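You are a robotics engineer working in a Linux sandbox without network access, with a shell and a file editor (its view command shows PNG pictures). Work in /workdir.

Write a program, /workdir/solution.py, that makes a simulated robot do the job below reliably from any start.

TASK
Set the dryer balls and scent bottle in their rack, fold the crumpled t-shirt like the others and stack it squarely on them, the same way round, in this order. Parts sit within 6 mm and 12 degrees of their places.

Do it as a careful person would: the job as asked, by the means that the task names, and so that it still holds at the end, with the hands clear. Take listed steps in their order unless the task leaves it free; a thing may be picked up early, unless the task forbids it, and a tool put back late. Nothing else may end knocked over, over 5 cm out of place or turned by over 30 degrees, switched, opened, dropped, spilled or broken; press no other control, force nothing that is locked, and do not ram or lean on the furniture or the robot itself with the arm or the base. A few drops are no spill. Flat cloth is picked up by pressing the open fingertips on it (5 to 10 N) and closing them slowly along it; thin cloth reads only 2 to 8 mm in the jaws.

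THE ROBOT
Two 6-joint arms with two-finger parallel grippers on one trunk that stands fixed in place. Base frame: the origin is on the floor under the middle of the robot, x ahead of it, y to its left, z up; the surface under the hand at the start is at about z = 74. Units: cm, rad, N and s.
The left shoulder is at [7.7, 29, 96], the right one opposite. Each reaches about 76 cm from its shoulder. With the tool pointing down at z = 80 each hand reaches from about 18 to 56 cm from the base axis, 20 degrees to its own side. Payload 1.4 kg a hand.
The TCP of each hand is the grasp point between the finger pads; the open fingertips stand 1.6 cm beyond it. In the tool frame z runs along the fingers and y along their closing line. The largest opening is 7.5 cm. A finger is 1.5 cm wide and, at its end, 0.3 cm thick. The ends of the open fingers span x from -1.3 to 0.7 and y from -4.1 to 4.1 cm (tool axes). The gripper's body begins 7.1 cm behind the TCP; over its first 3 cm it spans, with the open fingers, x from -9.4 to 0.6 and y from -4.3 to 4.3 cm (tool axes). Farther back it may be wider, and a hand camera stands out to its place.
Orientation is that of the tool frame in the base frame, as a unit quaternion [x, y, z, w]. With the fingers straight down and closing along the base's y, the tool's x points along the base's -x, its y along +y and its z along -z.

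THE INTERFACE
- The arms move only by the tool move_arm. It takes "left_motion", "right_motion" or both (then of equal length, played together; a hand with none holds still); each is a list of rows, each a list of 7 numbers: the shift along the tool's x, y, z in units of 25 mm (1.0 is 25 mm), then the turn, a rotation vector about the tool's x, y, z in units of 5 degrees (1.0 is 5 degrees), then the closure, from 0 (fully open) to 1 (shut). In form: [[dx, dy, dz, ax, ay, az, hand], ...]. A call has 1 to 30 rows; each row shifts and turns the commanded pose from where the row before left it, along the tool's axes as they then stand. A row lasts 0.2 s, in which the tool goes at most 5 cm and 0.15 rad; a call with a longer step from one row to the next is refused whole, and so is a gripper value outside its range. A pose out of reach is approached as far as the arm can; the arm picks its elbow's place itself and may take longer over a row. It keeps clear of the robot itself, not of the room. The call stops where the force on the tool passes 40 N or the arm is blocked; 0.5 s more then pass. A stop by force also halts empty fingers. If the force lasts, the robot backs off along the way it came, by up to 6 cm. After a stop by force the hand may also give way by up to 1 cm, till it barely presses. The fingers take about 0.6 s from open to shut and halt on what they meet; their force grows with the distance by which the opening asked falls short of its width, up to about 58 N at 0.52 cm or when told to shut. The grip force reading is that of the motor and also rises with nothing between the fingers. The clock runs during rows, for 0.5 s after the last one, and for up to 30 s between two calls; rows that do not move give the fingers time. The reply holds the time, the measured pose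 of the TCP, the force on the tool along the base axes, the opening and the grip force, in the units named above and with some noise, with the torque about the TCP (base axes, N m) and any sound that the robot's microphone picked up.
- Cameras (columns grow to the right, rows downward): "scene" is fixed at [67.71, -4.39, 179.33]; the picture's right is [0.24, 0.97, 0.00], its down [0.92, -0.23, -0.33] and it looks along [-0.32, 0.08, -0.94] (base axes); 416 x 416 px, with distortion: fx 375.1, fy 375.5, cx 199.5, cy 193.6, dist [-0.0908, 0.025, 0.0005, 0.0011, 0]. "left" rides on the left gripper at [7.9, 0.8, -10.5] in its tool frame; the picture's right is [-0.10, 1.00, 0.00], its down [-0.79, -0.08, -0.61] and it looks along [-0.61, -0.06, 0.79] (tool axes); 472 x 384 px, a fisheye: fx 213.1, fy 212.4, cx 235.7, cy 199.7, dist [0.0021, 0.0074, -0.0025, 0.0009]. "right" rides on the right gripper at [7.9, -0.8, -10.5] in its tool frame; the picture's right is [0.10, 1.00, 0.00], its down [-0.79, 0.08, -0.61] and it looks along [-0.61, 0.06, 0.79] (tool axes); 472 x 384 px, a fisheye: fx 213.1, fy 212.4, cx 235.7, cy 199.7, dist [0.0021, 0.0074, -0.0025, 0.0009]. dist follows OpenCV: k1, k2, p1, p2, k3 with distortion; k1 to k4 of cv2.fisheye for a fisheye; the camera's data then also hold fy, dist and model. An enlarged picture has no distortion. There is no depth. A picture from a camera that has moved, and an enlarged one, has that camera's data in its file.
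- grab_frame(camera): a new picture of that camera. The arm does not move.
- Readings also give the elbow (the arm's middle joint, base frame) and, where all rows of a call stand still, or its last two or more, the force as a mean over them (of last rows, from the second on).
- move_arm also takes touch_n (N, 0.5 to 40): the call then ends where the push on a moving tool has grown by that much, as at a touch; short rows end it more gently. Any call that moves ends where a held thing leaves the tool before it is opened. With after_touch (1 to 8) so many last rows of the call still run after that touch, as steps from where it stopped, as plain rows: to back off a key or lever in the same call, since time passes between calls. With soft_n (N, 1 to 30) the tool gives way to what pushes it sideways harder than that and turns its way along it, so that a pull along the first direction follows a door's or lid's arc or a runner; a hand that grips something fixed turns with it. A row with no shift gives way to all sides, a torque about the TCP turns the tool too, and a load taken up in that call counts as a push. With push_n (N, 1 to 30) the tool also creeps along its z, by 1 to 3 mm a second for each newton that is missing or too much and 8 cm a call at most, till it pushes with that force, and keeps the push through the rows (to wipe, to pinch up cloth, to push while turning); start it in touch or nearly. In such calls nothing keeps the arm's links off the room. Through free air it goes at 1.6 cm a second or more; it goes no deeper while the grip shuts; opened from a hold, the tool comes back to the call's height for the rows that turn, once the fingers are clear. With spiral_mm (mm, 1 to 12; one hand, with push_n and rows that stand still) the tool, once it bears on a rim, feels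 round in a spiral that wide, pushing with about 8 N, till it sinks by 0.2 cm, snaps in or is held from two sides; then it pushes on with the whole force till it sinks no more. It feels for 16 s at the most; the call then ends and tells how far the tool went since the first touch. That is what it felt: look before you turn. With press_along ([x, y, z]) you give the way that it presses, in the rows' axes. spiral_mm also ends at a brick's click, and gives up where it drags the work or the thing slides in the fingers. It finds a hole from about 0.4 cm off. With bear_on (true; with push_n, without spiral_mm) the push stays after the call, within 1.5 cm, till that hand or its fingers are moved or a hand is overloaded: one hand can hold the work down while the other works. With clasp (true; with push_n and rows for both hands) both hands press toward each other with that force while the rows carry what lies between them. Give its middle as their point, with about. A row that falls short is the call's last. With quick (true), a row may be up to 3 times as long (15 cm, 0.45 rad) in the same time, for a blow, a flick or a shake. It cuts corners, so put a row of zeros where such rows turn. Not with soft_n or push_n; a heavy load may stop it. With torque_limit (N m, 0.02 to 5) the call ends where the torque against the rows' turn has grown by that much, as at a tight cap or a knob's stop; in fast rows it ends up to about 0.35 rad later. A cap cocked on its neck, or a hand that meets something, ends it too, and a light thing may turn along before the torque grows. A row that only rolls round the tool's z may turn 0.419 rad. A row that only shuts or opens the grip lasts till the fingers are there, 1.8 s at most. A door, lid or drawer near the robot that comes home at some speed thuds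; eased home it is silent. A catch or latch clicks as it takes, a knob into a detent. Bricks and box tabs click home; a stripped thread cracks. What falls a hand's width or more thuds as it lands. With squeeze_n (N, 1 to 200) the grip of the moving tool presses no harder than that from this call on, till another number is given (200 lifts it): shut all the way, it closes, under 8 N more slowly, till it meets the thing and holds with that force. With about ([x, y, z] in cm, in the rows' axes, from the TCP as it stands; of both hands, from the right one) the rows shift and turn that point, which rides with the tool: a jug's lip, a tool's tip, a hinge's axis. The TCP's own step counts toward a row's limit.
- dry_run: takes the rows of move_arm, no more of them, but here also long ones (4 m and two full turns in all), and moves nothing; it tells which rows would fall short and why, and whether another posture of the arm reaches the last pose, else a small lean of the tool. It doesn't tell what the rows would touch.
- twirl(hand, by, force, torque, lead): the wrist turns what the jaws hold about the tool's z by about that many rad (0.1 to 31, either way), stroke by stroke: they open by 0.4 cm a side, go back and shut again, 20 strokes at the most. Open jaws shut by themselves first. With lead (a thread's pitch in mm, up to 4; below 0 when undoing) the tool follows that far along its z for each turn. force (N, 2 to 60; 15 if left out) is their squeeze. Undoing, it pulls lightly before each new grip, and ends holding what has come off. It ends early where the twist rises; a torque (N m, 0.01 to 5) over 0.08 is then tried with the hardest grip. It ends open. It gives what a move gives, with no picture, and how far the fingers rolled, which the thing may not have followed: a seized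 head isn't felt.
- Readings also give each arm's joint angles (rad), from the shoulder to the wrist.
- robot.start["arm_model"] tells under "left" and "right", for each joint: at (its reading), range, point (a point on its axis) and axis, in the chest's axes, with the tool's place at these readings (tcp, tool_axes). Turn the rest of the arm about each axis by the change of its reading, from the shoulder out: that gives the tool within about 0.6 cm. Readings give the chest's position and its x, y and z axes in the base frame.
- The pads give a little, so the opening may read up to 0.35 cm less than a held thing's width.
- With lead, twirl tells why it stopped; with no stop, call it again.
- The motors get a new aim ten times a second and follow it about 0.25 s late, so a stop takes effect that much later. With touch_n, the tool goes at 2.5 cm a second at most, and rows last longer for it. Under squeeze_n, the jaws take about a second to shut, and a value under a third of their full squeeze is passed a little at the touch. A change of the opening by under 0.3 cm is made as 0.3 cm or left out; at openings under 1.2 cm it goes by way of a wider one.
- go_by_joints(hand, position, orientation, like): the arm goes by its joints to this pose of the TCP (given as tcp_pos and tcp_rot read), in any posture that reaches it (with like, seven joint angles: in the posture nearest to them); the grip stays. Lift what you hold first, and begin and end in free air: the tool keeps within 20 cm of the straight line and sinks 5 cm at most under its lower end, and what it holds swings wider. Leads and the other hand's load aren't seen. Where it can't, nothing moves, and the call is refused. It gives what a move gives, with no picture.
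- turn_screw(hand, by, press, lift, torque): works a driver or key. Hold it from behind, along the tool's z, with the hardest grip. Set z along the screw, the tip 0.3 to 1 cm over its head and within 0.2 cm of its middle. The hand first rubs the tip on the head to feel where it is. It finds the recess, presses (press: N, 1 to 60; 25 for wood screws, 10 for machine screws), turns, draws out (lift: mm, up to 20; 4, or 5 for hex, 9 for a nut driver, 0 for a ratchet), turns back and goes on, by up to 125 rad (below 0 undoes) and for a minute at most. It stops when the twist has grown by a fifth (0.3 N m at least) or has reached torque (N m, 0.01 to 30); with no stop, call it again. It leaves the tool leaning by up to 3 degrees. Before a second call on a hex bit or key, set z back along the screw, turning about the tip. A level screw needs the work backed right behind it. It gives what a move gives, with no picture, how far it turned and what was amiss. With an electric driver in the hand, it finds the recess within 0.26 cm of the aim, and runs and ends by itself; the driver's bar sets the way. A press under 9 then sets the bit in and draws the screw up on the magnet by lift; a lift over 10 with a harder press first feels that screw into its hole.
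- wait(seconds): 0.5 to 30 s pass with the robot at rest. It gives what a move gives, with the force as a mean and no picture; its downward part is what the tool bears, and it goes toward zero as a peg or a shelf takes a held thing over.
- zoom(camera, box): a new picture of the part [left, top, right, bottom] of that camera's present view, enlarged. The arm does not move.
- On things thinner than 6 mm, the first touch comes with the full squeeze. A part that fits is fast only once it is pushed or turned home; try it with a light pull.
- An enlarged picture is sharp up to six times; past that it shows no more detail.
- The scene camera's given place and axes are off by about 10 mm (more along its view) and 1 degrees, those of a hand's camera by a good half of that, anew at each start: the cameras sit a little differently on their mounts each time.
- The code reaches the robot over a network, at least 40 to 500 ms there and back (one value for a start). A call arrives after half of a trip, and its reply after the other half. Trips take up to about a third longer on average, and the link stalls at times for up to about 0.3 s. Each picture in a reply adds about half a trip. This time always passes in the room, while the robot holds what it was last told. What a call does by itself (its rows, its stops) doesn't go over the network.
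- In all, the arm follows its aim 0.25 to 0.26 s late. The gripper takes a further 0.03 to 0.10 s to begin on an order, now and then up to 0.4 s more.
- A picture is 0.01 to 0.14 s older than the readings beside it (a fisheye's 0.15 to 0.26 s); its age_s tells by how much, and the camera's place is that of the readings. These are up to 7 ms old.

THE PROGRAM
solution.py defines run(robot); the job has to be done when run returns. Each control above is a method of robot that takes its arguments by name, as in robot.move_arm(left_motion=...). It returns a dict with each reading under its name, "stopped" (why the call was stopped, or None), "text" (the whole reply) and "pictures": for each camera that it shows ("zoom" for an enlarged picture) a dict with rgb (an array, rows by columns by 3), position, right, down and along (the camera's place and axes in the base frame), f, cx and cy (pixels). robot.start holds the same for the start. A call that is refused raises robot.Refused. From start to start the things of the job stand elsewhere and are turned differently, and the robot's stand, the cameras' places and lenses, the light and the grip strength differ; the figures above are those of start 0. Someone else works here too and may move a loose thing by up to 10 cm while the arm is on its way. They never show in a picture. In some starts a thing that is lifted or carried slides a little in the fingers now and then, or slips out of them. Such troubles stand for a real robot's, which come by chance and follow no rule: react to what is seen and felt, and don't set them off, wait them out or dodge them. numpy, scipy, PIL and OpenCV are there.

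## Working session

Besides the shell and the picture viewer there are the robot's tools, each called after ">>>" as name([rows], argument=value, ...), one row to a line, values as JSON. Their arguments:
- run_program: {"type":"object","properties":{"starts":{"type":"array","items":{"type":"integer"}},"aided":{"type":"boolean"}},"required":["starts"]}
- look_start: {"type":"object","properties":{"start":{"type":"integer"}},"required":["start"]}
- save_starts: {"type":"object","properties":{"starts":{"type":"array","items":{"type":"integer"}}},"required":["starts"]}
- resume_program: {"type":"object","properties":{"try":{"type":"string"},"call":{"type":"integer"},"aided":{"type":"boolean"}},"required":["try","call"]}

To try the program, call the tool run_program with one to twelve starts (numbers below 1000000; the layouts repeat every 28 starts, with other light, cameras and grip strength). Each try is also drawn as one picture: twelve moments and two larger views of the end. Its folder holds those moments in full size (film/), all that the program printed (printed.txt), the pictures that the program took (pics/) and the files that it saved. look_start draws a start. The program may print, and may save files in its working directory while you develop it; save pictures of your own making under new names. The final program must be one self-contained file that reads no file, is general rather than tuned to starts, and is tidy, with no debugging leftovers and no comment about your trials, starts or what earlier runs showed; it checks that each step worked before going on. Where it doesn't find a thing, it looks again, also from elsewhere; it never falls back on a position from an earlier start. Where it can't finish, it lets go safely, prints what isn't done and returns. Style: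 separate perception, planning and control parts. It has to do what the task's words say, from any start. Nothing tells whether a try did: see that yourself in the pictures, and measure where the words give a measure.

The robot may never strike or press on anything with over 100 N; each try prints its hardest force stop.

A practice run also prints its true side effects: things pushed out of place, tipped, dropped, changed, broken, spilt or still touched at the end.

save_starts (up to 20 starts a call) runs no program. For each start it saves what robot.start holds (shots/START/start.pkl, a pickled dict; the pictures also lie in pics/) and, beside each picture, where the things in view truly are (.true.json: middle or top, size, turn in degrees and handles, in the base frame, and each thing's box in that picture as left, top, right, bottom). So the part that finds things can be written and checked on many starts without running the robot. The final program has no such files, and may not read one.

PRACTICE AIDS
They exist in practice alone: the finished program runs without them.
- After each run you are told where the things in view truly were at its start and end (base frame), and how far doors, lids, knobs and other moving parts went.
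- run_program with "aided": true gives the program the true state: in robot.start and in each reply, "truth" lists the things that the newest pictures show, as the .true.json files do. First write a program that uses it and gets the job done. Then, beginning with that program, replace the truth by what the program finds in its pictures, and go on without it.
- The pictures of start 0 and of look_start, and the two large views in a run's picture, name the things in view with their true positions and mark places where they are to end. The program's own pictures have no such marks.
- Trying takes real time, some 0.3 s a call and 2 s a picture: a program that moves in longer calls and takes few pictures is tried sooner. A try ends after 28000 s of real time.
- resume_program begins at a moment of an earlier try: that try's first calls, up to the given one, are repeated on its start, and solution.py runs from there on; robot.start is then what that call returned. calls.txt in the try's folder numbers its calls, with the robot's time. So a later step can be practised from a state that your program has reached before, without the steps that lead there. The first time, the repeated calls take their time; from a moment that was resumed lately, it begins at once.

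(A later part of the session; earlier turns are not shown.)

```bash
cd /workdir; cat src/h_fold.py | cut -c1-200 | sed -n 1,290p
```

```text
CLOTH_FORCE, CLOTH_THICKNESS = 40.0, (0.1, 1.3)
HEM_WIDTH, SHOULDER_WIDTH, WIDEST_STRIP, FOLDED_LENGTH = 15.8, 16.8, 20.0, 22.3
ROUNDS = 7


class ClothHands:
    """Pinches cloth that the scene camera has shown, carries it and lets it go."""

    def __init__(self, place):
        self.place, self.arms, self.eyes = place, place.arms, place.eyes
        self.offsets, self.held, self.caution = {hand: [] for hand in SIDE}, {}, 0.6

    def offset(self, hand, point):
        """By how much the arm's readings differ from the scene camera's view near a point, as learned at the pinches."""
        known = self.offsets[hand] + [(point + (60.0, 0.0, 0.0), np.zeros(3))]
        weights = [0.7 ** (len(known) - k) / (length((point - spot)[:2]) + 2.0) ** 3 for k, (spot, _) in enumerate(known)]
        return np.average([offset for _, offset in known], axis=0, weights=weights)

    def plan(self, options, waypoints):
        """The score, the pinches and the paths of the best carry that the robot allows."""
        plans = plan_carries(options, waypoints, self.place.obstacles())
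        plans = [plan for plan in plans if len(options) == 1 or min(map(arm_gap, *last(plan).values())) > -2.0]
        for margin, (score, pinches, paths) in itertools.product((self.caution + 0.7, self.caution), plans):
            read = {hand: [shifted(pose, self.offset(hand, pose.pos)) for pose in with_hops(hand, path)] for hand, path in paths.items()}
            if len(pinches) == 1 or self.arms.keep_apart(read, margin):
                if len(pinches) == 2: log('   gap %.1f margin %.1f' % (min(map(arm_gap, *read.values())), margin))  #D
                return score, pinches, paths
        return -math.inf, None, None

    def plan_alone(self, options, waypoints):
        """The pinch of the hand that follows the waypoints better."""
        return max((self.plan({hand: options[hand]}, {hand: waypoints}) for hand in options), key=first)[1]

    def sight(self, hand, shirt, spot):
        """Where a spot of the shirt lies in the arm's readings, told by the shirt's rim in the picture from above."""
        view, guess = self.eyes.hand(hand), self.offset(hand, spot) * (1, 1, 0)
        rim = shirt.rim[length(shirt.rim - spot[:2]) < 18.0]
        seen, turn, match = register(view, at(rim, CLOTH_Z) + guess, shirt.outward(rim), spot + guess,
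                                     np.array([1.3, 1.3, 0.8, 0.06, 0.06, 0.05]), 0.5)
        tip = view.tool.pos + view.tool.rot @ FINGERTIP
        log('   sight', hand, spot[:2], 'guess', guess, 'offset', tip + (seen - tip) @ turn - spot, '%.2f' % match)  #D
        if match < 0.4:
            raise Trouble("the shirt does not lie where it did")
        return tip + (seen - tip) @ turn

    def rehearse(self, shirt, paths, spots):
        """Takes the empty hands to where a carry will end, to learn how their readings differ there, and back."""
        above = {hand: raised(path[0], SAFE_Z - path[0].pos[2]) for hand, path in paths.items()}
        self.arms.travel(above)
        offsets = {hand: [self.offset(hand, spot)] for hand, spot in spots.items()}
        for height in (12.0, 7.0):
            self.arms.move({hand: [raised(path[-1], height)] for hand, path in paths.items()})
            for hand, spot in spots.items():
                with contextlib.suppress(Trouble):
                    offsets[hand].append(self.sight(hand, shirt, spot) - spot)
        for hand, spot in spots.items():
            self.offsets[hand].append((spot, np.median(offsets[hand], axis=0)))
        self.arms.move({hand: [pose] for hand, pose in above.items()})

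    def miss(self, hand, shirt, pinch):
        """The way along the table from the fingertips, which bear on it, to the spot that they are to pinch."""
        view = self.eyes.hand(hand)
        tip = view.tool.pos + view.tool.rot @ fingertip(pinch.pose.rot)
        distances = length(shirt.rim - pinch.spot[:2])
        rim = shirt.rim[distances < distances.min() + 5.0]
        seen, _, match = register(view, tip + at(rim - pinch.spot[:2], 0.3), shirt.outward(rim), tip,
                                  np.array([0.9, 0.9, 0.15, 0.04, 0.04, 0.05]), 1.0)
        log('   miss', hand, seen - tip, '%.2f' % match, 'z %.1f' % tip[2])  #D
        return (seen - tip) * (1, 1, 0) * (match > 0.5)

    def tip(self, hand, pinch):
        pose = self.arms.pose(hand)
        return pose.pos + pose.rot @ fingertip(pinch.pose.rot)

    def touch(self, shirt, pinches, aims, push):
        """Brings the fingertips down on their spots. Mends the aims, which are in the arms' readings, where they miss."""
        arms, hands = self.arms, list(aims)
        for last_try in (False, False, True):
            above = {hand: arms.pose(hand).pos - self.tip(hand, pinches[hand]) + aims[hand] + 2.0 * UP for hand in hands}
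            arms.shift({hand: above[hand] - arms.pose(hand).pos for hand in hands})
            arms.settle(above, 0.35, 2, (1, 1, 0))
            arms.press(hands, 2.0, push)
            for hand in hands[:]:
                miss = self.miss(hand, shirt, pinches[hand]) if shirt else np.zeros(3)
                tip, spot = self.tip(hand, pinches[hand]), pinches[hand].spot
                self.offsets[hand].append((spot, tip + miss - 0.4 * UP - spot))
                aims[hand] = at(aims[hand] + miss, min(tip[2], aims[hand][2] + 0.5))
                if length(miss) < 0.8 or last_try:
                    hands.remove(hand)
            if not hands:
                return
            self.hover(hands)

    def hover(self, hands):
        self.arms.shift({hand: (4.3 + self.arms.lag(hand)) * UP for hand in hands})

    def pinch(self, shirt, pinches, opening=3.5):
        """Takes hold of the cloth. The shirt's silhouette, if there is one, guides the hands."""
        arms = self.arms
        if not pinches:
            raise Trouble("the hands cannot reach the shirt")
        arms.park([hand for hand in SIDE if hand not in pinches])
        arms.plan_opening(pinches, opening)
        log('  pinch', {h: (p.spot[:2], int(p.yaw), p.tilt, round(float(p.score), 1)) for h, p in pinches.items()})  #D
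        arms.travel({hand: shifted(pinch.pose, self.offset(hand, pinch.spot) + 4.0 * UP) for hand, pinch in pinches.items()})
        aims = {hand: self.sight(hand, shirt, pinch.spot) if shirt else pinch.spot for hand, pinch in pinches.items()}
        self.held = dict(pinches)
        for push, wider, dip in ((9.0, 0.5, 0.0), (11.0, 1.2, 0.07), (14.0, None, None)):
            self.touch(shirt, self.held, aims, push)
            arms.shut(aims, CLOTH_FORCE)
            log('   shut', [arms.opening(h) for h in aims])  #D
            aims = {hand: aim for hand, aim in aims.items() if not self.holds(hand)}
            if not aims or not wider:
                break
            with contextlib.suppress(Trouble):
                self.hover(aims)
            arms.plan_opening(aims, opening + wider)
            for hand in aims:
                inward = at(-0.6 * unit(pinches[hand].outward), 0.0)
                aims[hand] = aims[hand] + inward
                self.held[hand] = self.held[hand]._replace(spot=self.held[hand].spot + inward)
            arms.move({hand: [Pose(arms.aim[hand].pos + 0.1 * UP, turn_about(at(dip * unit(pinches[hand].outward + 90), 0.0)) @ arms.aim[hand].rot)]
                       for hand in aims})
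        self.check()

    def holds(self, hand):
        return CLOTH_THICKNESS[0] <= self.arms.opening(hand) <= CLOTH_THICKNESS[1]

    def check(self):
        for hand in self.held:
            if not self.holds(hand):
                raise Trouble(f"the {hand} hand holds no cloth")

    def carry(self, waypoints, step=3.0, settle=False):
        paths = {}
        for hand, pinch in self.held.items():
            ahead = [Waypoint(point + self.offset(hand, point), turn, lean) for point, turn, lean in waypoints[hand]]
            paths[hand] = follow(hand, pinch, ahead, np.zeros((0, 4)), NEEDED_EASINGS)[0]
            if paths[hand] is None:
                raise Trouble(f"the {hand} arm cannot carry the shirt there")
        self.arms.move(paths, step)
        if settle:
            self.arms.settle({hand: path[-1].pos for hand, path in paths.items()}, 0.45, 1, (1, 1, 0))
        log('   carried', {h: (self.arms.pose(h).pos - p[-1].pos, self.arms.opening(h)) for h, p in paths.items()})  #D
        self.check()

    def release(self, onward=(0.0, 0.0), opening=2.7):
        """Lets go and rises; moving onward meanwhile lays the pinched edge down."""
        hands, self.held = list(self.held), {}
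        if hands:
            self.arms.set_opening(hands, opening)
            self.arms.shift({hand: at(onward, 5.0) for hand in hands})

    def put_down(self):
        """Ends a carry that went wrong: brings cloth that hangs high back to where it was taken, and lets go."""
        if self.arms.unsure == set(SIDE):
            self.caution = min(self.caution + 0.4, 1.8)
        try:
            if any(self.arms.aim[hand].pos[2] > 84.0 for hand in self.held):
                self.arms.move({hand: [shifted(pinch.pose, self.offset(hand, pinch.spot) + 4.5 * UP)] for hand, pinch in self.held.items()})
        except Trouble as trouble:
            print(f"Putting the shirt down: {trouble}.")
        try:
            self.release()
        except Trouble as trouble:
            print(f"Letting the shirt go: {trouble}.")


class Folding:
    """Spreads the shirt, folds it and stacks it on the pile."""

    def __init__(self, place, racking):
        self.place, self.racking, self.arms, self.eyes, self.hands = place, racking, place.arms, place.eyes, ClothHands(place)
        self.site = self.frame = None
        self.chance, self.leeway, self.mishaps = np.random.default_rng(0), 0.0, 0

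    def run(self):
        """Gives what is left undone. A fold that does not come out neat is shaken out and made again."""
        place = self.place
        place.find_pile()
        self.site = Site(place.table, place.rack, place.pile, self.eyes.scene())
        for count in range(ROUNDS):
            try:
                self.spread(count == 0)
                self.racking.mend()
                self.fold_sides()
                self.attempt("Folding the shirt in half", self.fold_in_half)
                return self.square_up(*self.attempt("Stacking the shirt", self.stack))
            except Spoiled as reason:
                print(f"Folding the shirt anew: {reason}.")
                self.leeway += 0.1
        return ["the shirt is not folded and stacked"]

    def recover(self, name, trouble):
        print(f"{name}: {trouble}.")
        self.mishaps += 1
        self.hands.put_down()

    def attempt(self, name, step, *arguments):
        self.mishaps = 0
        for _ in range(3):
            try:
                return step(*arguments)
            except Trouble as trouble:
                self.recover(name, trouble)
        raise Spoiled(name.lower() + " did not work")

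    def options(self, hand, spot, outward, slack):
        """The pinches at a spot on the table. After mishaps, chance has a say in which is best."""
        options = pinch_options(hand, at(spot, TABLE_Z), outward, slack, self.place.obstacles())
        return [option._replace(score=option.score + self.chance.normal(0.0, 0.08 * min(self.mishaps, 3))) for option in options]

    def edge_options(self, hand, shirt, near, inside, slack):
        """The pinches that take the shirt's rim near a place, so far inside it."""
        rim = shirt.nearest(near + self.chance.normal(0.0, 0.6 * min(self.mishaps, 3), 2))
        spot = rim - inside * shirt.outward(rim)
        return self.options(hand, spot, angle_of(shirt.outward(rim)), slack) if spot[0] > self.place.table.near + 1.2 else []

    # Spreading

    def spread(self, heaped):
        """Lays the shirt out flat and face down, with the collar toward the robot."""
        lays, self.mishaps = [], 0
        for count in range(20):
            mark('spread', self)  #D
            try:
                shirt = self.place.look_at_shirt()
                collar, body = find_neck(shirt)
                if collar and not shirt.face_up:
                    self.frame = body_frame(shirt, collar)
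                    if lies_flat(shirt, self.frame, 0.9 + 0.04 * count) and self.site.suits(self.frame):
                        return
                self.lay_anew(shirt, collar, body, lays, heaped and count < 3)
                self.mishaps = 0
            except Trouble as trouble:
                self.recover("Spreading the shirt", trouble)
        raise Spoiled("it could not be spread out")

    def lay_anew(self, shirt, collar, body, lays, heaped):
        """Lays the shirt down by the best hold that it offers, and notes which; no hold is tried on and on."""
        if collar and lays[-4:] != ["shoulders"] * 4 and self.lay_by_shoulders(shirt, collar):
            return lays.append("shoulders")
        if heaped and shirt.area < HEAP_AREA:
            return self.open_heap(shirt)
        body = collar or body
        face_down, face_up = body_holds(shirt, body) if body else ([], [])
        if self.shake_out_by_any(shirt, face_down, lays):
            return
        if body and "shoulders" not in lays[-2:] and self.lay_by_shoulders(shirt, body):
            return lays.append("shoulders")
        if self.shake_out_by_any(shirt, face_up, lays):
            return
        neck_at_right = body and abs(wrap(body.heading - 95.0)) < 35.0
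        if (neck_at_right and "reversal" not in lays[-2:]) or len(lays) % 9 == 8:
            lays.append("reversal")
            if self.reverse(shirt):
                return
        if not self.shake_out_by_any(shirt, corner_holds(shirt, self.chance), lays):
            self.fetch(shirt)

    def shake_out_by_any(self, shirt, holds, lays):
        for hold in holds:
            if hold.name == "corners" or lays[-4:].count(hold.name) < 2:
                lays.append(hold.name)
                if self.shake_out(shirt, hold):
                    return True
                lays.pop()
        return False

    def open_heap(self, shirt):
        """Shakes a heap out by its corners on the near side. If the hands cannot take both, draws the left one out first."""
        corners = shirt.corners()
        hold = Hold("heap", corners[[(corners @ unit(direction)).argmax() for direction in HEAP_DIRECTIONS]], LAY_AWAY)
        if not self.shake_out(shirt, hold) and not any(self.tug(shirt, hold.spots[0], 8.0 * unit(way)) for way in (100, 130, 70)):
            raise Trouble("the hands cannot reach the heap")

    def fetch(self, shirt):
        """Drags a shirt that two hands cannot take toward the middle of the free table."""
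        way = self.site.middle - shirt.centre + self.chance.normal(0.0, 3.0, 2)
        spots = [spot for spots in outer_spots(shirt, self.chance) for spot in sorted(spots, key=lambda spot: -spot @ way)]
        if not any(self.tug(shirt, spot, way * (1.0 + 6.0 / length(way))) for spot in spots):
            raise Trouble("the hands cannot reach the shirt")

    def tug(self, shirt, corner, way):
        """Draws a corner along the table. Gives whether an arm can do so."""
        log('  tug', way)  #D
        return self.lead(shirt, corner, [Waypoint(at(corner + share * way, TABLE_Z + 2.0), 0.0, None) for share in (0.1, 0.5, 1.0)])

    def reverse(self, shirt):
        """Brings the shirt's right end over to the left, where both hands reach it. Gives whether an arm can do so."""
```

```bash
cd /workdir; cat src/h_fold.py | cut -c1-200 | sed -n 290,540p
```

```text
        """Brings the shirt's right end over to the left, where both hands reach it. Gives whether an arm can do so."""
        log('  reversal')  #D
        end = self.site.for_lay[LAY_AWAY][0].world((-19.0, 17.0))
        return any(self.lead(shirt, corner, reversal_waypoints(corner, end)) for corner in sorted(shirt.corners(), key=last)[:3])

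    def lead(self, shirt, corner, waypoints):
        """Leads a corner through the waypoints with either hand. Gives whether an arm can do so."""
        slack = 50 + 20 * min(self.mishaps, 2)
        pinches = self.hands.plan_alone({hand: self.edge_options(hand, shirt, corner, 0.9, slack) for hand in SIDE}, waypoints)
        if pinches:
            self.hands.pinch(shirt, pinches, 3.0)
            self.hands.carry({hand: waypoints for hand in pinches})
            self.hands.release(unit(angle_of(waypoints[-1].point - waypoints[-2].point)), 3.0)
        return bool(pinches)

    def plan_lay(self, options, goals, lay, width=None):
        """The pinches and the goal of the first lay that the arms can make."""
        if all(options.values()):
            start, apart = bar_frame({hand: options[hand][0].spot for hand in SIDE})
            for goal in goals * int(abs(wrap(start.heading)) < 115):
                stations = hoist_stations(start, goal, lay) + lay_stations(goal, lay)
                widths = [apart] * len(HOIST) + [max(apart, width or apart)] * len(lay)
                waypoints = {hand: [bar_waypoints([station], wide, start.heading)[hand][0] for station, wide in zip(stations, widths)]
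                             for hand in SIDE}
                pinches = self.hands.plan(options, waypoints)[1]
                if pinches:
                    return pinches, goal
        return None, None

    def shake_out(self, shirt, hold):
        """Lifts the shirt by a hold, draws the hands apart and lays it down away from the robot. Gives whether the arms can do so."""
        if not 12.0 < length(hold.spots[0] - hold.spots[1]) < 42.0:
            return False
        hands, widest = self.hands, SHAKE_WIDTH if hold.lay == LAY_AWAY else 2 * BODY_HALF + 1.0
        options = {hand: self.edge_options(hand, shirt, spot, 0.9, 50) for hand, spot in zip(SIDE, hold.spots)}
        pinches, goal = self.plan_lay(options, self.site.for_lay[hold.lay][:3], hold.lay, widest)
        if pinches is None:
            return False
        log('  hold', hold.name, 'long' if hold.lay != LAY_AWAY else 'short')  #D
        hands.pinch(shirt, pinches, 3.0)
        start, width = bar_frame({hand: pinch.spot for hand, pinch in pinches.items()})
        hoist = hoist_stations(start, goal, hold.lay)
        hands.carry(bar_waypoints(hoist, width, start.heading), 4.0)
        while width < widest:
            before, step = self.span(), min(7.0, widest - width)
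            hands.carry(bar_waypoints(hoist[-1:], width + step, start.heading))
            if self.span() - before < step - 2.2:
                width = self.span() - 1.0
                log('   taut at', width)  #D
                break
            width += step
        hands.carry(bar_waypoints(lay_stations(goal, hold.lay), width, start.heading), 4.0)
        hands.release(opening=3.0)
        return True

    def span(self):
        return length(self.arms.pose("left").pos - self.arms.pose("right").pos)

    def lay_by_shoulders(self, shirt, collar):
        """Lays the shirt down by its shoulders, which leaves it face down. Gives whether the arms can do so."""
        for reach in SHOULDER_REACHES:
            log('  shoulder lay', reach)  #D
            spots = shoulder_spots(shirt, collar, reach)
            options = {hand: self.edge_options(hand, shirt, spot, 0.5, 30) for hand, spot in zip(SIDE, spots)}
            if length(spots[0] - spots[1]) > 20.0 and self.lay_toward(shirt, options, shoulder_lay(reach)):
                return True
        return False

    def lay_toward(self, shirt, options, lay):
        """Lifts the shirt and lays it down toward the robot, so that it trails flat behind the hands."""
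        hands = self.hands
        pinches, goal = self.plan_lay(options, self.site.for_folding, lay)
        if pinches is None:
            return False
        hands.pinch(shirt, pinches)
        start, width = bar_frame({hand: pinch.spot for hand, pinch in pinches.items()})
        hands.carry(bar_waypoints(hoist_stations(start, goal, lay), width + 0.5, start.heading), 4.0)
        hands.carry(bar_waypoints(lay_stations(goal, lay), width + 0.5, start.heading))
        hands.release(-3.0 * unit(goal.heading), 3.0)
        return True

    # Folding

    def look(self):
        shirt = self.place.look_at_shirt()
        self.frame = follow_neck(shirt, self.frame)
        log('strip', self.frame.origin, *np.array([shirt.sides(self.frame, a) for a in (5, 11, 17, 23, 29, 35, 41)]).T, ts())  #D
        ahead = self.frame.local(shirt.rim)[:, 0]
        if abs(ahead.min()) > 3.5 or abs(ahead.max() - SHIRT_LENGTH - 1.5) > 4.0:
            raise Spoiled("it does not lie stretched out")
        return shirt

    def fold_flap(self, shirt, grip, flat, width, stations, lift, drop):
        """Turns the cloth at the place grip over, so that the shirt gets this width at the stations along its axis.

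        The hand goes toward the mirror image of flat, which is where that place would lie on a smooth shirt.
        It stops short, and goes on by what the scene camera shows of the crease. Gives whether a hand can do so."""
        frame, hands, side = self.frame, self.hands, np.sign(grip[1])
        other = np.mean([abs(shirt.sides(frame, ahead)[int(side < 0)]) for ahead in stations])
        crease = side * (width / 2 + np.clip(width / 2 + 0.7 - other, -0.7, 0.7) * (other < width / 2 + 3.0))
        held = np.array([flat[0], 2 * crease - flat[1] + 1.2 * side])
        waypoints = flap_waypoints(frame.world(grip), frame.world(held), lift, drop)
        height = waypoints[-1].point[2]
        options = {hand: self.options(hand, frame.world(grip), frame.heading + 90 * side, 30) for hand in SIDE}
        pinches = hands.plan_alone(options, waypoints + [Waypoint(at(frame.world(held - (0.0, 3.0 * side)), height), 0.0, None)])
        if pinches is None:
            return False
        hands.pinch(shirt, pinches)
        for _ in range(4):
            hands.carry({hand: waypoints for hand in pinches}, 2.0, settle=True)
            view = self.eyes.zoom(frame.world((np.mean(stations), crease)), 16.0)
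            points = find_crease(view, frame, stations, side)
            log('   crease %.1f' % crease, 'held', held, points[:, 0].astype(int), points[:, 1])  #D
            pull = crease_pull(points, held, crease) if len(points) else np.array([0.0, 2 * crease - flat[1] - held[1]])
            if abs(pull[0]) < 1.2 and pull[1] * side > -0.6:
                break
            held = np.clip(held + pull, (flat[0] - 3.5, -7.0), (flat[0] + 2.5, 7.0))
            waypoints = [Waypoint(at(frame.world(held), height), 0.0, None)]
        hands.release(-1.0 * side * frame.axes[1])
        return True

    def fold_hem_corner(self, side):
        shirt = self.look()
        for ahead in shirt.end(self.frame, side * 12.0) - np.array([6.0, 7.5, 9.5, 11.5]):
            grip = (ahead, shirt.sides(self.frame, ahead)[int(side > 0)] - side)
            if self.fold_flap(shirt, grip, grip, HEM_WIDTH, ahead + np.arange(-3.0, 3.1, 1.5), 4.5, 1.2):
                return
        raise Trouble("the hands cannot reach the hem")

    def fold_sleeve(self, side):
        shirt = self.look()
        rim = self.frame.local(shirt.rim)
        grip = rim[side * rim[:, 1] > (side * rim[:, 1]).max() - 1.0].mean(axis=0) - (0.0, 0.6 * side)
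        if not self.fold_flap(shirt, grip, stretched_sleeve(grip), SHOULDER_WIDTH, np.arange(6.0, 21.0, 2.0), 7.0, 1.5):
            raise Trouble("the hands cannot reach the sleeve")

    def tidy_strip(self):
        """Folds in what still sticks out at the sides. Gives the strip."""
        for last_look in (False, False, False, True):
            shirt = self.look()
            self.frame = body_frame(shirt, self.frame)
            rim = self.frame.local(shirt.rim)
            log('   width %.1f %.1f' % (rim[:, 1].min(), rim[:, 1].max()))  #D
            if np.ptp(rim[:, 1]) < WIDEST_STRIP + self.leeway:
                return shirt
            side = np.sign(rim[np.abs(rim[:, 1]).argmax(), 1])
            tip = rim[side * rim[:, 1] > (side * rim[:, 1]).max() - 0.5]
            tip = tip[len(tip) // 2] - (0.0, 0.6 * side)
            stations = np.clip(tip[0], 8.0, SHIRT_LENGTH - 4.0) + np.arange(-3.0, 3.1, 1.5)
            if last_look or not self.fold_flap(shirt, tip, tip, SHOULDER_WIDTH, stations, 4.5, 1.5):
                raise Spoiled("it is too wide")

    def fold_sides(self):
        mark('sides', self)  #D
        for step, side in itertools.product((self.fold_hem_corner, self.fold_sleeve), (1, -1)):
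            self.attempt("Folding a side in", step, side)

    def fold_in_half(self):
        """Lifts the neck, which draws the hem nearer, and lays it just beyond the hem."""
        mark('half', self)  #D
        hands, shirt, frame = self.hands, self.tidy_strip(), self.frame
        strip = np.mean([shirt.end(frame, across) for across in (-6.0, 0.0, 6.0)])
        for wider in (0.0, 0.6, 1.2):
            grips = neck_grips(shirt, frame, wider)
            options = {hand: self.options(hand, frame.world(grips[hand]), frame.heading + 180 - 10 * side, 20) for hand, side in SIDE.items()}
            waypoints = neck_waypoints(frame, grips, NECK_LIFT + half_fold_stations(strip - 12.0))
            _, pinches, paths = hands.plan(options, waypoints)
            log('   half', frame.origin, '%.1f strip %.1f' % (frame.heading, strip), np.array(list(grips.values())).ravel())  #D
            if pinches:
                hands.rehearse(shirt, paths, {hand: at(waypoints[hand][-1].point, TABLE_Z) for hand in SIDE})
                break
        hands.pinch(shirt, pinches, 3.9)
        hands.carry(neck_waypoints(frame, grips, NECK_LIFT))
        middle = frame.world((22.0, 0.0))
        lying = find_shirt(self.eyes.zoom(middle, 24.0), middle, 26.0, self.place.pile)
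        if lying is None:
            raise Trouble("the hem is not seen")
        hem = np.mean([lying.end(frame, across) for across in (-6.0, 0.0, 6.0)])
        aside = np.mean([lying.sides(frame, hem - back) for back in (3.0, 5.0, 7.0)])
        log('   hem %.1f aside %.1f' % (hem, aside), ts())  #D
        frame = Frame(frame.world((0.0, np.clip(aside, -2.0, 2.0))), frame.heading)
        beyond = np.clip(2 * FOLDED_LENGTH - strip - 3.2, -0.2, 2.3)
        hands.carry(neck_waypoints(frame, grips, half_fold_stations(hem + beyond)), settle=True)
        hands.release(2.0 * unit(frame.heading), 2.3)
        self.frame = Frame(frame.world((hem - 9.0, 0.0)), frame.heading)

    # Stacking

    def stack(self):
        mark('stack', self)  #D
        place, hands = self.place, self.hands
        shirt = place.look_at_shirt()
        package, size = find_package(shirt, self.frame.heading)
        faults = [fault for fault, excess in package_faults(shirt, package, size).items() if excess > self.leeway]
        log('package', package.origin, '%.1f' % package.heading, 'size', size, 'fill %.2f' % (shirt.area / size.prod()), ts())  #D
        if faults:
            raise Spoiled(", ".join(faults))
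        if not place.look_at_pile(17.0):
            place.find_pile()
        bare = place.overlook_pile()
        rim = package.local(shirt.rim)
        grip = rim[(rim @ (1.0, 1.0)).argmin()] + (1.5, 1.5)
        log('   grip', grip)  #D
        waypoints = {"right": square_drag(package, grip, place.pile)}
        options = self.options("right", package.world(grip), package.heading + angle_of(grip), 10)
        hands.pinch(shirt, hands.plan({"right": options}, waypoints)[1], 4.5)
        deeper = np.clip(BITE_DEPTH * (self.arms.opening("right") - USUAL_BITE), -1.0, 1.5)  # a thick bite lies deep in the corner
        hands.offsets["right"].append((at(place.pile.origin, TABLE_Z), at(deeper * place.pile.axes[1], 0.0)))
        hands.carry(waypoints, settle=True)
        self.arms.shift({"right": -1.0 * UP})
        hands.release(opening=3.7)
        mark('stacked', self)  #D
        return bare, size, package.local(shirt.print_centre)

    def square_up(self, bare, size, duck):
        """Draws the shirt on the pile into its place if it lies beside it; failing that, takes it off again. Gives what is left undone.

        bare is a view of the pile without it; size and the place of the print are those that it had on the table."""
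        pile = self.place.pile
        for last_look in (False, False, True):
            shift, fault = stack_fault(bare, self.place.overlook_pile(), pile, size, duck)
            log('over', shift, '%.1f' % fault, te())  #D
            last_look = last_look or not 0.6 < length(shift) < 6.0
            if fault < self.leeway + 0.3 * last_look:
                return []
            if last_look:
                break
            way = -shift / length(shift)
            grip = shift + way / np.abs(way / (size / 2 - 1.8)).max()
            with contextlib.suppress(Spoiled):
                self.attempt("Squaring the shirt", self.draw_on_pile, grip, [at(pile.world(grip - shift), PILE_Z + 2.5)])
        corner = np.clip(shift, -4.0, 4.0) + (size / 2 - 2.2) * (-1, 1)
        aside, middle = pile.world(corner + (0.0, 14.0)), self.site.middle + (0.0, 10.0)
        try:
            self.attempt("Taking the shirt off the pile", self.draw_on_pile, corner,
                         [at(aside, PILE_Z + 7.0), at(middle, PILE_Z), at(middle, CLOTH_Z + 2.0)])
        except Spoiled:
            return ["the shirt does not lie square on the pile"]
        raise Spoiled("it did not lie square on the pile")

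    def draw_on_pile(self, grip, points):
        """Pinches the shirt on the pile at a place of the pile's frame, and draws it through the points."""
        pile, hands = self.place.pile, self.hands
        spot = at(pile.world(grip * (1.0 - 0.1 * self.mishaps)), PILE_Z + 1.0)
        options = pinch_options("right", spot, pile.heading + angle_of(grip), 50, np.zeros((0, 4)), 0.0)
        waypoints = {"right": [Waypoint(point, 0.0, None) for point in [spot + 1.5 * UP] + points]}
        hands.pinch(None, hands.plan({"right": options}, waypoints)[1], 4.0)
        hands.carry(waypoints, settle=True)
        hands.release(opening=3.5)
```

```bash
cd /workdir; python dev/sp.py 071 2>&1 | cut -c1-700
```

```text
== 36 >333/.33/2.5 heaSp>1228/.07/1.3 Sp>1417/.11/0.4   F355 half pkg over-0.2[Done.]
== 116 >328/.37/2.5 heaSp>1002/.14/1.6 Sp>1335/.10/0.4  [reach][reach][reach][reach][reach] F514 half pkg over-0.2[reach][reach][reach][reach][reach][the bottle not in the ]
== 120  
== 147 >323/.31/2.6 heaSp>1267/.08/0.9 Sp>1354/.08/0.4  F290 half pkg[size.]>294/.35/2.5^ corSpt>456/.30/2.5 corLt>863/.27/1.8 corLt>904/.25/1.9^ corLt>1048/.40/1.3 waiSpt>885/.37/2.1 corLt>1024/.33/1.2^ yokLt>912/.31/1.9 corL>916/.31/2.0^ R>539/.37/2.8 corL>882/.37/1.9 corLt>843/.27/2.3 corLt>898/.35/1.8^ corL>1042/.28/1.5 corLt>1038/.14/1.2^ SSSyokL>927/.35/1.9 corLt>998/.15/1.5^ SSSyokL>917/.37/2.0 R>476/.35/2.8 corL>691/.13/2.5 Sp[it could not be spread]>1167/.17/0.7 Sp>1229/.08/0.8 Sp>1221/.10/0.6 Sp>1232/.09/0.6 Sp>1250/.10/0.7 waiSp>1143/.08/0.8 Sp>1379/.11/0.3   F1323 half pkg over-1.3[Done.]
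== 159 >334/.27/2.5 heaSp>1177/.10/1.3 Sp>1448/.06/0.7   F321 half pkg over-1.0[Done.]
== 164 >318/.37/2.6 heaSp>1109/.05/1.4 Sp>1404/.09/0.5  [the ball is not where ][reach][reach][reach][reach][reach][reach][reach][reach] F999 half pkg over-0.5[the ball is not where ][reach][reach][reach][reach][reach][reach][reach][CRASH Cap('cap') [('sh]
== 169 >334/.37/2.6 heaSp>1202/.05/1.1 Sp>1424/.08/0.5 Sp>1414/.09/0.5   F355 half pkg over-0.5[Done.]
== 174 >333/.33/2.5 heaSpt>947/.37/1.5 corLt>897/.29/1.9^ corL>1101/.32/1.1 waiSp>1040/.06/1.5 Sp>1412/.11/0.4  F620 half pkg[size, not square, not ]>391/.16/2.5^ corSp>620/.27/2.6 corL>1323/.13/0.8 SSSSSSsidSp[moved]>1323/.14/0.8 SSSSSSsidSp[moved]>1323/.13/0.8 SSSSSSR>480/.27/2.9 corL>483/.49/2.7 corL>844/.25/1.8 corL>984/.34/1.6^ R>568/.42/2.5 corL>1003/.27/1.6^ corL>983/.42/1.5 corL>895/.26/2.0^ corL>1120/.05/1.4 SSSSSSsidSp>1122/.10/1.5^  SSSsidSp[CRASH Cap('cap') [('sh]
== 188 >353/.30/2.5 heaSp>1235/.09/1.1 Spb[stop]>459/.40/2.7 corLt>1008/.31/1.8^ corL>1027/.23/1.7 corLt>995/.29/1.6^ corLt>777/.49/2.2 corLt>844/.33/2.1^ corL>1006/.43/1.6 corLt>999/.23/1.6^ corL![stop]>556/.27/2.6 R>488/.26/2.9 corL>689/.27/2.6 corL>1113/.18/1.1^ SSSyokLt>909/.27/1.8 corL>1128/.12/1.1^ SSSyokL>988/.35/1.7 corL>1126/.15/1.3^ SSSSSScorLt>858/.33/2.1 corLt>871/.32/1.8^ R[it could not be spread]>482/.23/2.5 corLt>704/.37/2.6 corL>785/.37/2.0 corL>692/.36/2.3 corL>1089/.21/1.2^ sidSp>1353/.26/0.6 SSSwaiSp>1081/.11/1.4 Sp>1500/.12/0.7   F1187 half pkg over-0.8[Done.]
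== 195 >342/.38/2.5 heaSp>1232/.09/1.0 Sp>1432/.10/0.5   F344 half pkg over-1.1[Done.]
== 204 >342/.38/2.5 heaSp>975/.18/1.7 Sp>1276/.21/0.4  [the bottle is not wher][the fallen bottle is n][the fallen bottle is n][the left hand reads 0.][the fallen bottle is n] F641 half pkg over-0.3[the fallen bottle is n][the fallen bottle is n][reach][reach][the fallen bottle is n][the bottle not in the ]
== 234 >341/.39/2.5 heaSp>1226/.08/1.2 Sp>1345/.07/0.7 Sp>1456/.07/0.6   F323 half pkg over-0.8[Done.]
```

```bash
cd /workdir; cat dev/sv.py | head -60; sed -n 1,336p src/e_plan_cloth.py | cut -c1-190
```

```text
# sv.py RUN/START:k,k ... : the shirt at the k-th look of the spreading
exec(open('/workdir/dev/lib.py').read())
import sys
ims=[]; n=5
for a in sys.argv[1:]:
    if a.startswith('n='): n=int(a[2:]); continue
    r,ks=a.split(':')
    L=[l for l in open('/workdir/runs/'+r.replace('/','_start')+'/log.txt') if re.search(r'^\d+ +[\d.]+ shirt \[',l)]
    for k in map(int,ks.split(',')):
        l=L[k]; call=int(l.split()[0]); c=np.array(re.search(r'shirt \[(.*?)\]',l)[1].split(),float)
        v=zoomview(r,call); plan=Plan(v,c,29,CLOTH_Z,1.0/(0.75*7.5/1 if n>5 else 0.75*7.5*5/n*1.0)); im=show(plan); im=(255*(im/255.)**.7).astype(np.uint8)
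        m=re.search(r'area (\d+) collar \[.*?\] (-?\d+) ([\d.]+) body \[.*?\] (-?\d+) ([\d.]+)',l)
        cv2.putText(im,f'{r}:{k} {m[1]} {m[3]} {m[5]}',(4,14),0,.45,(255,255,0)); ims.append(im)
cam.save('a',cam.grid(ims,min(n,len(ims))))
PINCH_TILTS = (0, 12, -12, 24, -24, 31, -31, 38, -38, 41)
PLANNED_EASINGS = easings(range(-20, 101, 4), (0, 12, 24), (0.0,))
NEEDED_EASINGS = easings(range(-20, 101, 4), (0, 12, 24, 36), (0.0, 1.5, -1.5, 3.0, -3.0, 5.0, -5.0))
DIP = 5.0
HANG_Z = 116.0
HOIST = ((0.24, 0.1, 0.03), (0.48, 0.45, 0.15), (0.71, 0.8, 0.3), (0.93, 1.0, 0.45), (1.0, 1.0, 0.6), (1.0, 1.0, 1.0))
LAY_AWAY = ((-35.0, 110.5, 0), (-20.0, 88.5, 0), (-8.0, 79.7, 0), (0.0, 77.8, 0))
LAY_FAR_AWAY = ((-37.5, 124.5, 0), (-35.0, 120.0, 0), (-21.0, 106.5, 0), (-6.5, 91.5, 0), (-1.0, 83.0, 0), (0.0, 77.8, 0))
LAY_TOWARD = ((43.5, 112.0, 0), (34.5, 100.0, 0), (24.0, 90.0, 20), (11.5, 80.0, 25), (3.0, 75.5, 25))
NECK_LIFT = [(2.3, 79.0, 0.0), (0.5, 86.0, 0.3), (-0.5, 93.0, 0.3)]
SHAKE_WIDTH, SHOULDER_GRIP, NECK_GRIP = 35.0, 13.8, 7.2
SHOULDER_REACHES = (10.0, 8.5, 7.0)
CORNER_PULL, USUAL_BITE, BITE_DEPTH = np.array([0.6, 0.1]), 0.63, 6.0
HEAP_AREA, HEAP_DIRECTIONS = 450.0, (125.0, 192.0)
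TRAIL, LAST_LEG, EDGE_TURN = 9.0, 20.0, 4.5

Pinch = namedtuple("Pinch", "score spot pose yaw tilt outward")
Waypoint = namedtuple("Waypoint", "point turn lean")
Hold = namedtuple("Hold", "name spots lay")


def fingertip(rot):
    """The point between the fingertips (tool axes) that meets the table first."""
    return FINGERTIP - (np.clip(5 * rot[2, 0], -1.0, 1.0), 0.0, 0.0)


def pinch_options(hand, spot, outward, slack, obstacles, dip=DIP):
    """The ways for a hand to pinch cloth at a spot, closing along the direction outward, give or take slack.

    The outer finger dips, so that it gets under the cloth's edge."""
    out, options = at(unit(bearing(hand, spot)), 0.0), []
    for side, turn, tilt in itertools.product((-90, 90), range(-slack, slack + 1, 10), PINCH_TILTS):
        yaw = outward + side + turn
        rot = attitude(yaw, tilt * unit(yaw) - dip * unit(outward + turn))
        pose = Pose(spot - rot @ fingertip(rot), rot)
        if all(reachable(hand, shifted(pose, shift)) for shift in (0.7 * out - 2 * UP, 4 * UP - out, 4 * UP)):
            room = min(clearance(pose, 4.0, obstacles), 1.0)
            ease = 0.00035 * tilt ** 2 + 0.1 * max(0, tilt - 38) + 0.0006 * turn ** 2 + 0.001 * abs(wrap(yaw - bearing(hand, spot)))
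            options += [Pinch(room - ease, spot, pose, yaw, tilt, outward + turn)] * int(room > -1.0)
    return options


def follow(hand, pinch, waypoints, obstacles, ways=PLANNED_EASINGS):
    """The poses that lead the pinched cloth through the waypoints, or None, and the mean strain of their easing.

    A waypoint without a lean keeps the tilt of the pinch; a lean that cannot be had is lessened."""
    found = []
    for point, turn, lean in waypoints:
        yaw = pinch.yaw + turn
        lean = pinch.tilt * unit(yaw) if lean is None else lean
        leans = [lean] + [0.5 * lean, 0.0 * lean] * bool(lean.any())
        poses = ((strain + 15.0 * k, pose) for k, lean in enumerate(leans)
                 for strain, pose in eased(hand, point, yaw, lean, fingertip(pinch.pose.rot), ways))
        found.append(next(((strain, pose) for strain, pose in poses
                           if reachable(hand, pose, 0.05) and clearance(pose, 0.0, obstacles) > 0.5), None))
        if found[-1] is None:
            return None, math.inf
    return list(map(last, found)), np.mean(list(map(first, found)))


def carries(hand, options, waypoints, obstacles):
    """Scores, pinches and paths for the best of a hand's pinches with which it can follow its waypoints."""
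    found = []
    for pinch in sorted(options, key=first, reverse=True)[:70]:
        poses, strain = follow(hand, pinch, waypoints, obstacles - (0.0, 0.0, 0.0, 1.0))
        if poses:
            found.append((pinch.score - 0.01 * strain, pinch, [pinch.pose] + poses))
    return found


def with_hops(hand, path):
    """A path that begins with each hand rising in its turn, as one does to pinch anew."""
    return [raised(path[0], 5.0 * (hand == rising)) for rising in SIDE] + path


def plan_carries(options, waypoints, obstacles, count=6):
    """The best choices of a pinch for each hand, as scores, pinches and paths. Two arms had better keep apart."""
    hands = list(options)
    found = [carries(hand, options[hand], waypoints[hand], obstacles) for hand in hands] if all(options.values()) else [[]]
    if not all(found):
        return []
    scores = sum(np.ix_(*(list(map(first, choices)) for choices in found)))
    if len(hands) == 2:
        a, b = (np.array([[np.column_stack(arm_balls(hand, pose, HAND_CORNERS)) for pose in with_hops(hand, path)] for _, _, path in choices])
                for hand, choices in zip(hands, found))
        gaps = np.array([(length(one[:, :, None, :3] - b[:, :, None, :, :3]) - one[:, :, None, 3] - b[:, :, None, :, 3])
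                         .min(axis=(1, 2, 3)) for one in a])
        scores = scores + 0.3 * np.minimum(gaps, 4.5) + 0.05 * np.minimum(gaps, 8.0)
    best = zip(*np.unravel_index(np.argsort(-scores, axis=None)[:3 * count:3], scores.shape))
    return [(scores[index], *({hand: choices[k][part] for hand, choices, k in zip(hands, found, index)} for part in (1, 2)))
            for index in best]


def bar_frame(spots):
    """The frame between two pinched spots, with the left hand's on its left, and their distance."""
    way = (spots["left"] - spots["right"])[:2]
    return Frame((spots["left"] + spots["right"]) / 2, angle_of(way) - 90), length(way)


def bar_waypoints(stations, width, heading):
    """Both hands' waypoints for stations of frame, height and lean, from pinches made with the bar at this heading.

    On a short bar the hands lean apart."""
    splay = np.interp(width, (24.0, 32.0), (20.0, 0.0))
    return {hand: [Waypoint(at(frame.world((0.0, side * width / 2)), z), wrap(frame.heading - heading), (lean, -side * splay) @ frame.axes)
                   for frame, z, lean in stations] for hand, side in SIDE.items()}


def hoist_stations(start, goal, lay):
    """Stations that lift the bar from its start to where a lay into the goal frame begins."""
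    way, turn = goal.world((lay[0][0], 0.0)) - start.origin, wrap(goal.heading - start.heading)
    rise = max(HANG_Z, lay[0][1]) - TABLE_Z
    return [(Frame(start.origin + moved * way, start.heading + turned * turn), TABLE_Z + risen * rise, 0) for risen, turned, moved in HOIST]


def lay_stations(goal, lay):
    return [(Frame(goal.world((ahead, 0.0)), goal.heading), z, lean) for ahead, z, lean in lay]


def shoulder_lay(reach):
    """The lay that puts the collar in its place when the hands hold the shoulders so far from its tips."""
    return LAY_TOWARD[:1] + tuple((ahead + 0.45 * reach - 2.65, z, lean) for ahead, z, lean in LAY_TOWARD[1:])


def shoulder_spots(shirt, collar, reach):
    """The places on the shoulders that lie so far from the tips of the collar; the left hand's first, for a lay that ends face down."""
    spots = []
    for side in SIDE.values():
        tip = collar.world((0.0, 5.2 * side))
        misses = 3.0 * np.abs(length(shirt.rim - tip) - reach) + length(shirt.rim - tip - reach * unit(collar.heading + 58 * side))
        spots.append(shirt.rim[misses.argmin()])
    return spots[::-1] if shirt.face_up else spots


def body_holds(shirt, body):
    """The holds of a roughly open shirt that leave it face down, and those that leave it face up, the most promising first.

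    A lay away from the robot turns the shirt over if it lies ahead of the hands."""
    def holds(name, lay, pairs):
        return [Hold(name, [shirt.nearest(body.world((ahead, across * side))) for ahead, across in pair], lay)
                for pair in pairs for side in (1, -1)]

    def ends_face_up(hold):
        bar, _ = bar_frame(dict(zip(SIDE, hold.spots)))
        return shirt.face_up != (bar.local(shirt.centre)[0] > 0)

    hems = holds("hem", LAY_FAR_AWAY, [((45, left), (45, -18)) for left in (18, 10, 6)])
    hips = holds("hips", LAY_FAR_AWAY, [((left, 18), (right, -18)) for left, right in ((45, 34), (34, 45), (36, 36), (28, 38))])
    yokes = holds("yoke", LAY_FAR_AWAY, [((2, 18), (2, -18))])
    sides = holds("side", LAY_AWAY, [((14, 26), (ahead, 18))[::order] for order in (1, -1) for ahead in (45, 35)])
    hems += holds("hem", LAY_AWAY, [((45, left), (45, -18)) for left in (18, 8)])
    waists = [] if shirt.face_up else holds("waist", LAY_AWAY, [((27, 18), (27, -18))])
    return list(itertools.filterfalse(ends_face_up, waists + hems + sides + hips + yokes)), list(filter(ends_face_up, sides + yokes))


def outer_spots(shirt, chance):
    """The corners of the shirt, and other places all round its rim."""
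    return list(shirt.corners()), list(shirt.extremes(chance.uniform(0.0, 72.0) + np.arange(0.0, 360.0, 72.0)))


def corner_holds(shirt, chance):
    """Holds at any two corners, rather neighbours and rather near ones; then such at other places of the rim.

    A bundle gets the short lay alone, for the long one might leave it out of reach."""
    holds, lays = [], (LAY_FAR_AWAY, LAY_AWAY) if shirt.area > HEAP_AREA else (LAY_AWAY,)
    for spots in outer_spots(shirt, chance):
        spots.sort(key=lambda spot: angle_of(spot - shirt.centre))
        pairs = [(skip + chance.uniform(0.0, 1.2) + 0.035 * (spot + spots[k - skip])[0], spot, spots[k - skip])
                 for skip in (1, 2) for k, spot in enumerate(spots) if skip < len(spots)]
        holds += [Hold("corners", sorted(pair, key=last, reverse=True), lay) for _, *pair in sorted(pairs, key=first) for lay in lays]
    return holds


def reversal_waypoints(corner, end):
    """A way that lifts the shirt by a corner and lays it down from right to left, so that this corner lies at the place end."""
    places = ((corner, 80.0), (corner, 95.0), (end - (0.0, 38.0), 114.0), (end - (0.0, 18.0), 93.0), (end, 77.0))
    return [Waypoint(at(place, z), 0.0, None) for place, z in places]


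def stretched_sleeve(grip):
    """Where a place on a sleeve's upper edge (in the shirt's frame) lies when the sleeve is spread out."""
    side = np.sign(grip[1])
    way = (grip[0], side * grip[1] - 5.2)
    return ((0.0, 5.2) + min(length(way) - 0.7, 20.3) * unit(max(angle_of(way), 57.0))) * (1, side)


def flap_waypoints(start, end, lift, drop):
    """An arc that turns a flap over and ends by drop above the cloth."""
    lift = min(lift, 0.42 * length(end - start))
    return [Waypoint(at(start + (end - start) * (1 - math.cos(math.pi * share)) / 2,
                        TABLE_Z + 0.6 + lift * math.sin(math.pi * share) + drop * share), 0.0, None)
            for share in (0.2, 0.4, 0.6, 0.8, 1.0)]


def crease_pull(points, held, crease):
    """How to move the held edge of a flap so that its crease, now through the points, comes to lie at this distance from the axis."""
    middle = points.mean(axis=0)
    ahead, across = (points - middle).T
    slope = ahead @ across / (ahead @ ahead + 40.0)
    now = middle[1] + slope * (held[0] - middle[0])
    return np.clip(1.7 * np.array([slope * (held[1] - now), crease - now]), (-2.5, -3.5), (2.5, 3.5))


def neck_grips(strip, frame, wider):
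    """Where each hand takes the neck end of the strip (in its frame): beside the collar, short of the rounded corner."""
    backward, grips = Frame(frame.origin, frame.heading + 180), {}
    for hand, side in SIDE.items():
        across = side * (np.clip(side * strip.sides(frame, 4.5)[int(side > 0)] - 1.7, 5.6, NECK_GRIP) + wider)
        grips[hand] = (0.9 - strip.end(backward, -across), across)
    return grips


def neck_waypoints(frame, grips, stations):
    """Both hands' waypoints at the neck, for stations of distance along the shirt, height and share of the wrist's turn."""
    return {hand: [Waypoint(at(frame.world((ahead, grips[hand][1] - 0.1 * side)), z), 10.0 * side * share, None)
                   for ahead, z, share in stations] for hand, side in SIDE.items()}


def half_fold_stations(end):
    """The arc that carries the raised neck over the fold, down to so far along the shirt."""
    arc = [(end - 20.5 + 20.0 * math.sin(angle), 75.5 + 18.0 * math.cos(angle), 0.3 + 0.55 * math.sin(angle))
           for angle in np.radians([10, 30, 55, 75])]
    return arc + [(end, 76.0, 1.0)]


def drag_waypoints(package, grip, pile, direction):
    """A way that draws a folded shirt by a grip at its corner onto the pile. Its last leg comes from this direction of the pile's frame.

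    The hand turns as the shirt trails behind it."""
    goal = grip + CORNER_PULL
    x, y = goal + LAST_LEG * unit(direction)
    points = [at(package.world(grip), TABLE_Z + 2.0)]
    x0, y0 = pile.local(points[0])
    way = [(np.interp(across, (y + 4.0, max(y0, 30.0)), (x + 1.0, x0)), across, z)
           for across, z in ((24.0, 77.5), (16.0, 83.0), (y + 4.0, 86.5)) if across < y0 - 3.0]
    way += [(x, y, 87.0), (*(goal + 0.45 * LAST_LEG * unit(direction)), 84.0), (*goal, 80.0)]
    points += [at(pile.world(point[:2]), point[2]) for point in way]
    start = trail = package.heading + angle_of(grip)
    waypoints = [Waypoint(points[0], 0.0, np.zeros(2))]
        count = int(length(b - a) / 9.0) + 1
        for share in np.arange(1, count + 1) / count:
            for _ in range(10):
                trail += math.degrees(math.sin(math.radians(angle_of(b - a) - trail)) * length((b - a)[:2]) / (10 * count * TRAIL))
            waypoints.append(Waypoint(a + share * (b - a), trail - start, np.zeros(2)))
    return waypoints


def square_drag(package, grip, pile):
    """The way onto the pile at whose end the shirt lies square with it, though the pile's edge turns it a little."""
    ways = [drag_waypoints(package, grip, pile, direction) for direction in range(12, 50)]
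    log('   direction', 12 + np.argmin([abs(wrap(package.heading + way[-1].turn + EDGE_TURN - pile.heading)) for way in ways]))  #D
    return min(ways, key=lambda way: abs(wrap(package.heading + way[-1].turn + EDGE_TURN - pile.heading)))


class Site:
    """Chooses where on the table the shirt is laid: clear of the rack and the pile, in reach and in view."""

    def __init__(self, table, rack, pile, camera):
        self.table, self.rack, self.pile, self.camera = table, rack, pile, camera
        self.for_folding = self._best((20, 42), self._folding_margins)
        self.for_lay = {LAY_AWAY: self._best((46, 75), self._shaking_margins), LAY_FAR_AWAY: self._best((55, 78), self._drawing_margins)}
        self.middle = self.for_lay[LAY_AWAY][0].world((-14.0, 0.0))

    def suits(self, frame):
        """Whether a flat shirt can be folded where it lies."""
        grid = [(*f.origin, f.heading) for f in (frame, self.for_folding[0])]
        here, best = self._scores(np.array(grid), self._folding_margins)
        log('   suits %.1f %.1f' % (here, best))  #D
        return here > min(best, 0.0) - 3.5 and frame.origin[0] > self.table.near + 0.3

    @staticmethod
    def _scores(grid, margins):
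        """The softened least margin of each frame in a grid of x, y and heading."""
        c, s = (wave(np.radians(grid[:, 2:])) for wave in (np.cos, np.sin))

        def world(points):
            x, y = np.reshape(points, (-1, 2)).T
            return grid[:, None, :2] + np.stack([c * x - s * y, s * x + c * y], axis=-1)

        terms = np.array([term.min(axis=1) for term in margins(world)])
        return -1.5 * np.log(np.exp(-np.maximum(terms, -40) / 1.5).sum(axis=0)) - 0.015 * np.abs(wrap(grid[:, 2] - 5))

    def _best(self, x_range, margins):
        grid = np.moveaxis(np.mgrid[x_range[0]:x_range[1]:1.5, -48:20:1.5, -30:61:5], 0, -1).reshape(-1, 3)
        frames = []
        for index in np.argsort(-self._scores(grid, margins))[:600]:
            if len(frames) < 5 and all(length((grid[index] - (*f.origin, f.heading)) * (1, 1, 0.3)) > 3.0 for f in frames):
                if not frames: log('   site', grid[index], self._scores(grid[index:index + 1], margins))  #D
                frames.append(Frame(grid[index, :2], grid[index, 2]))
        return frames

    def _room(self, points):
        return np.minimum(self.rack.distance(points, RACK_SIZE), self.pile.distance(points, PILE_SIZE)) - 1.0

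    def _in_view(self, points):
        pixels = self.camera.pixels(at(points, TABLE_Z))
        return 0.3 * np.minimum(pixels, self.camera.lit.shape[::-1] - pixels).min(axis=-1) + 3.0

    def _shaking_margins(self, world):
        """For the frame in which a lay away from the robot ends."""
        cover = np.array([(x, y) for x in (-28, -19, -10, 0) for y in (-1, -0.5, 0, 0.5, 1)]) * (1, 21)
        cover[:5, 1] *= 0.55
        yield self._room(world(cover))
        yield self._in_view(world(cover))
        yield world([(-29, -8), (-29, 8)])[..., 0] - max(self.table.near + 1.0, 24.0)
        yield self.table.far - world(cover[-5:])[..., 0]
        for hand, side in SIDE.items():
            yield 67.5 - stretch(hand, world((0.0, side * SHAKE_WIDTH / 2)))
            yield world((LAY_AWAY[0][0], side * SHAKE_WIDTH / 2))[..., 0] - 25.0

    def _drawing_margins(self, world):
        """For the frame in which a lay ends that draws the shirt out lengthwise by its hem."""
        cover = SHIRT_COVER - (SHIRT_LENGTH, 0.0)
        yield self._room(world(cover)) + 1.0
        yield self._in_view(world(cover[::2]))
        yield 0.7 * (world(cover)[..., 0] - self.table.near - 1.0)
        yield self.table.far - world(cover)[..., 0]
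        for hand, side in SIDE.items():
            yield 2.0 * (69.0 - stretch(hand, world((0.0, side * BODY_HALF))))
            start = world((LAY_FAR_AWAY[0][0], side * BODY_HALF))
            yield np.minimum(start[..., 0] - 29.0, 68.0 - stretch(hand, start))

    def _folding_margins(self, world):
        """For the frame of the flat shirt."""
        yield self._room(world(SHIRT_COVER))
        yield self._in_view(world(SHIRT_COVER[::2]))
        yield world([(2.0, -NECK_GRIP), (2.0, NECK_GRIP)])[..., 0] - 26.0
        yield 2.0 * (world(SHOULDER_LINE)[..., 0] - self.table.near - 2.0)
        yield self.table.far - world(SHIRT_COVER[::2])[..., 0]
        for side in (1, -1):
            flap = world([(38.0, 15.0 * side), (38.0, 0.0)])
            yield np.max([((65.5, 69.5) - stretch(hand, flap)).min(axis=1, keepdims=True) for hand in SIDE], axis=0)
        for hand, side in SIDE.items():
            yield 73.0 - stretch(hand, world((LAY_TOWARD[0][0], side * SHOULDER_GRIP)))
            yield 66.0 - stretch(hand, world([(31.0, side * NECK_GRIP), (2.0, side * NECK_GRIP)]))
```

```bash
cd /workdir; python dev/sv.py 071/188:1,2,3,4,5,6,7,8,9,10,11,12,13,14,15,16,17,18,19,20,21 n=7; grep -n "stop\|STOP" runs/071_start188/log.txt | head; cat runs/071_start188/printed.txt | head -20; ls runs/071_start188
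```

```text
68:198 292.0    !! STOP stopped in row 16 (left hand): the held thing left the tool; the commanded pose is now the measured one {'left': array([ 51.4,   4.5, 112.6]), 'right': array([ 56.8, -23.1, 113.3])}
69:198 292.0 PRINT Spreading the shirt: the arm was stopped in row 16 (left hand): the held thing left the tool.
186:368 599.3    !! STOP stopped in row 10 (left hand): the force on the tool passed its limit at 40 N (the readings are from after the stop) (hand on the other arm); the commanded pose is now the measured one {'left': array([ 42.5, -16.6, 102.6]), 'right': array([ 37.3, -19.7,  98.9])}
187:368 599.3 PRINT Spreading the shirt: the arm was stopped in row 10 (left hand): the force on the tool passed its limit at 40 N (the readings are from after the stop) (hand on the other arm).
Spreading the shirt: the arm was stopped in row 16 (left hand): the held thing left the tool.
Spreading the shirt: the arm was stopped in row 10 (left hand): the force on the tool passed its limit at 40 N (the readings are from after the stop) (hand on the other arm).
Folding the shirt anew: it could not be spread out.
Done.
calls.txt
film
film.png
log.txt
marks.txt
pics
printed.txt
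solution.py
views.pkl
```

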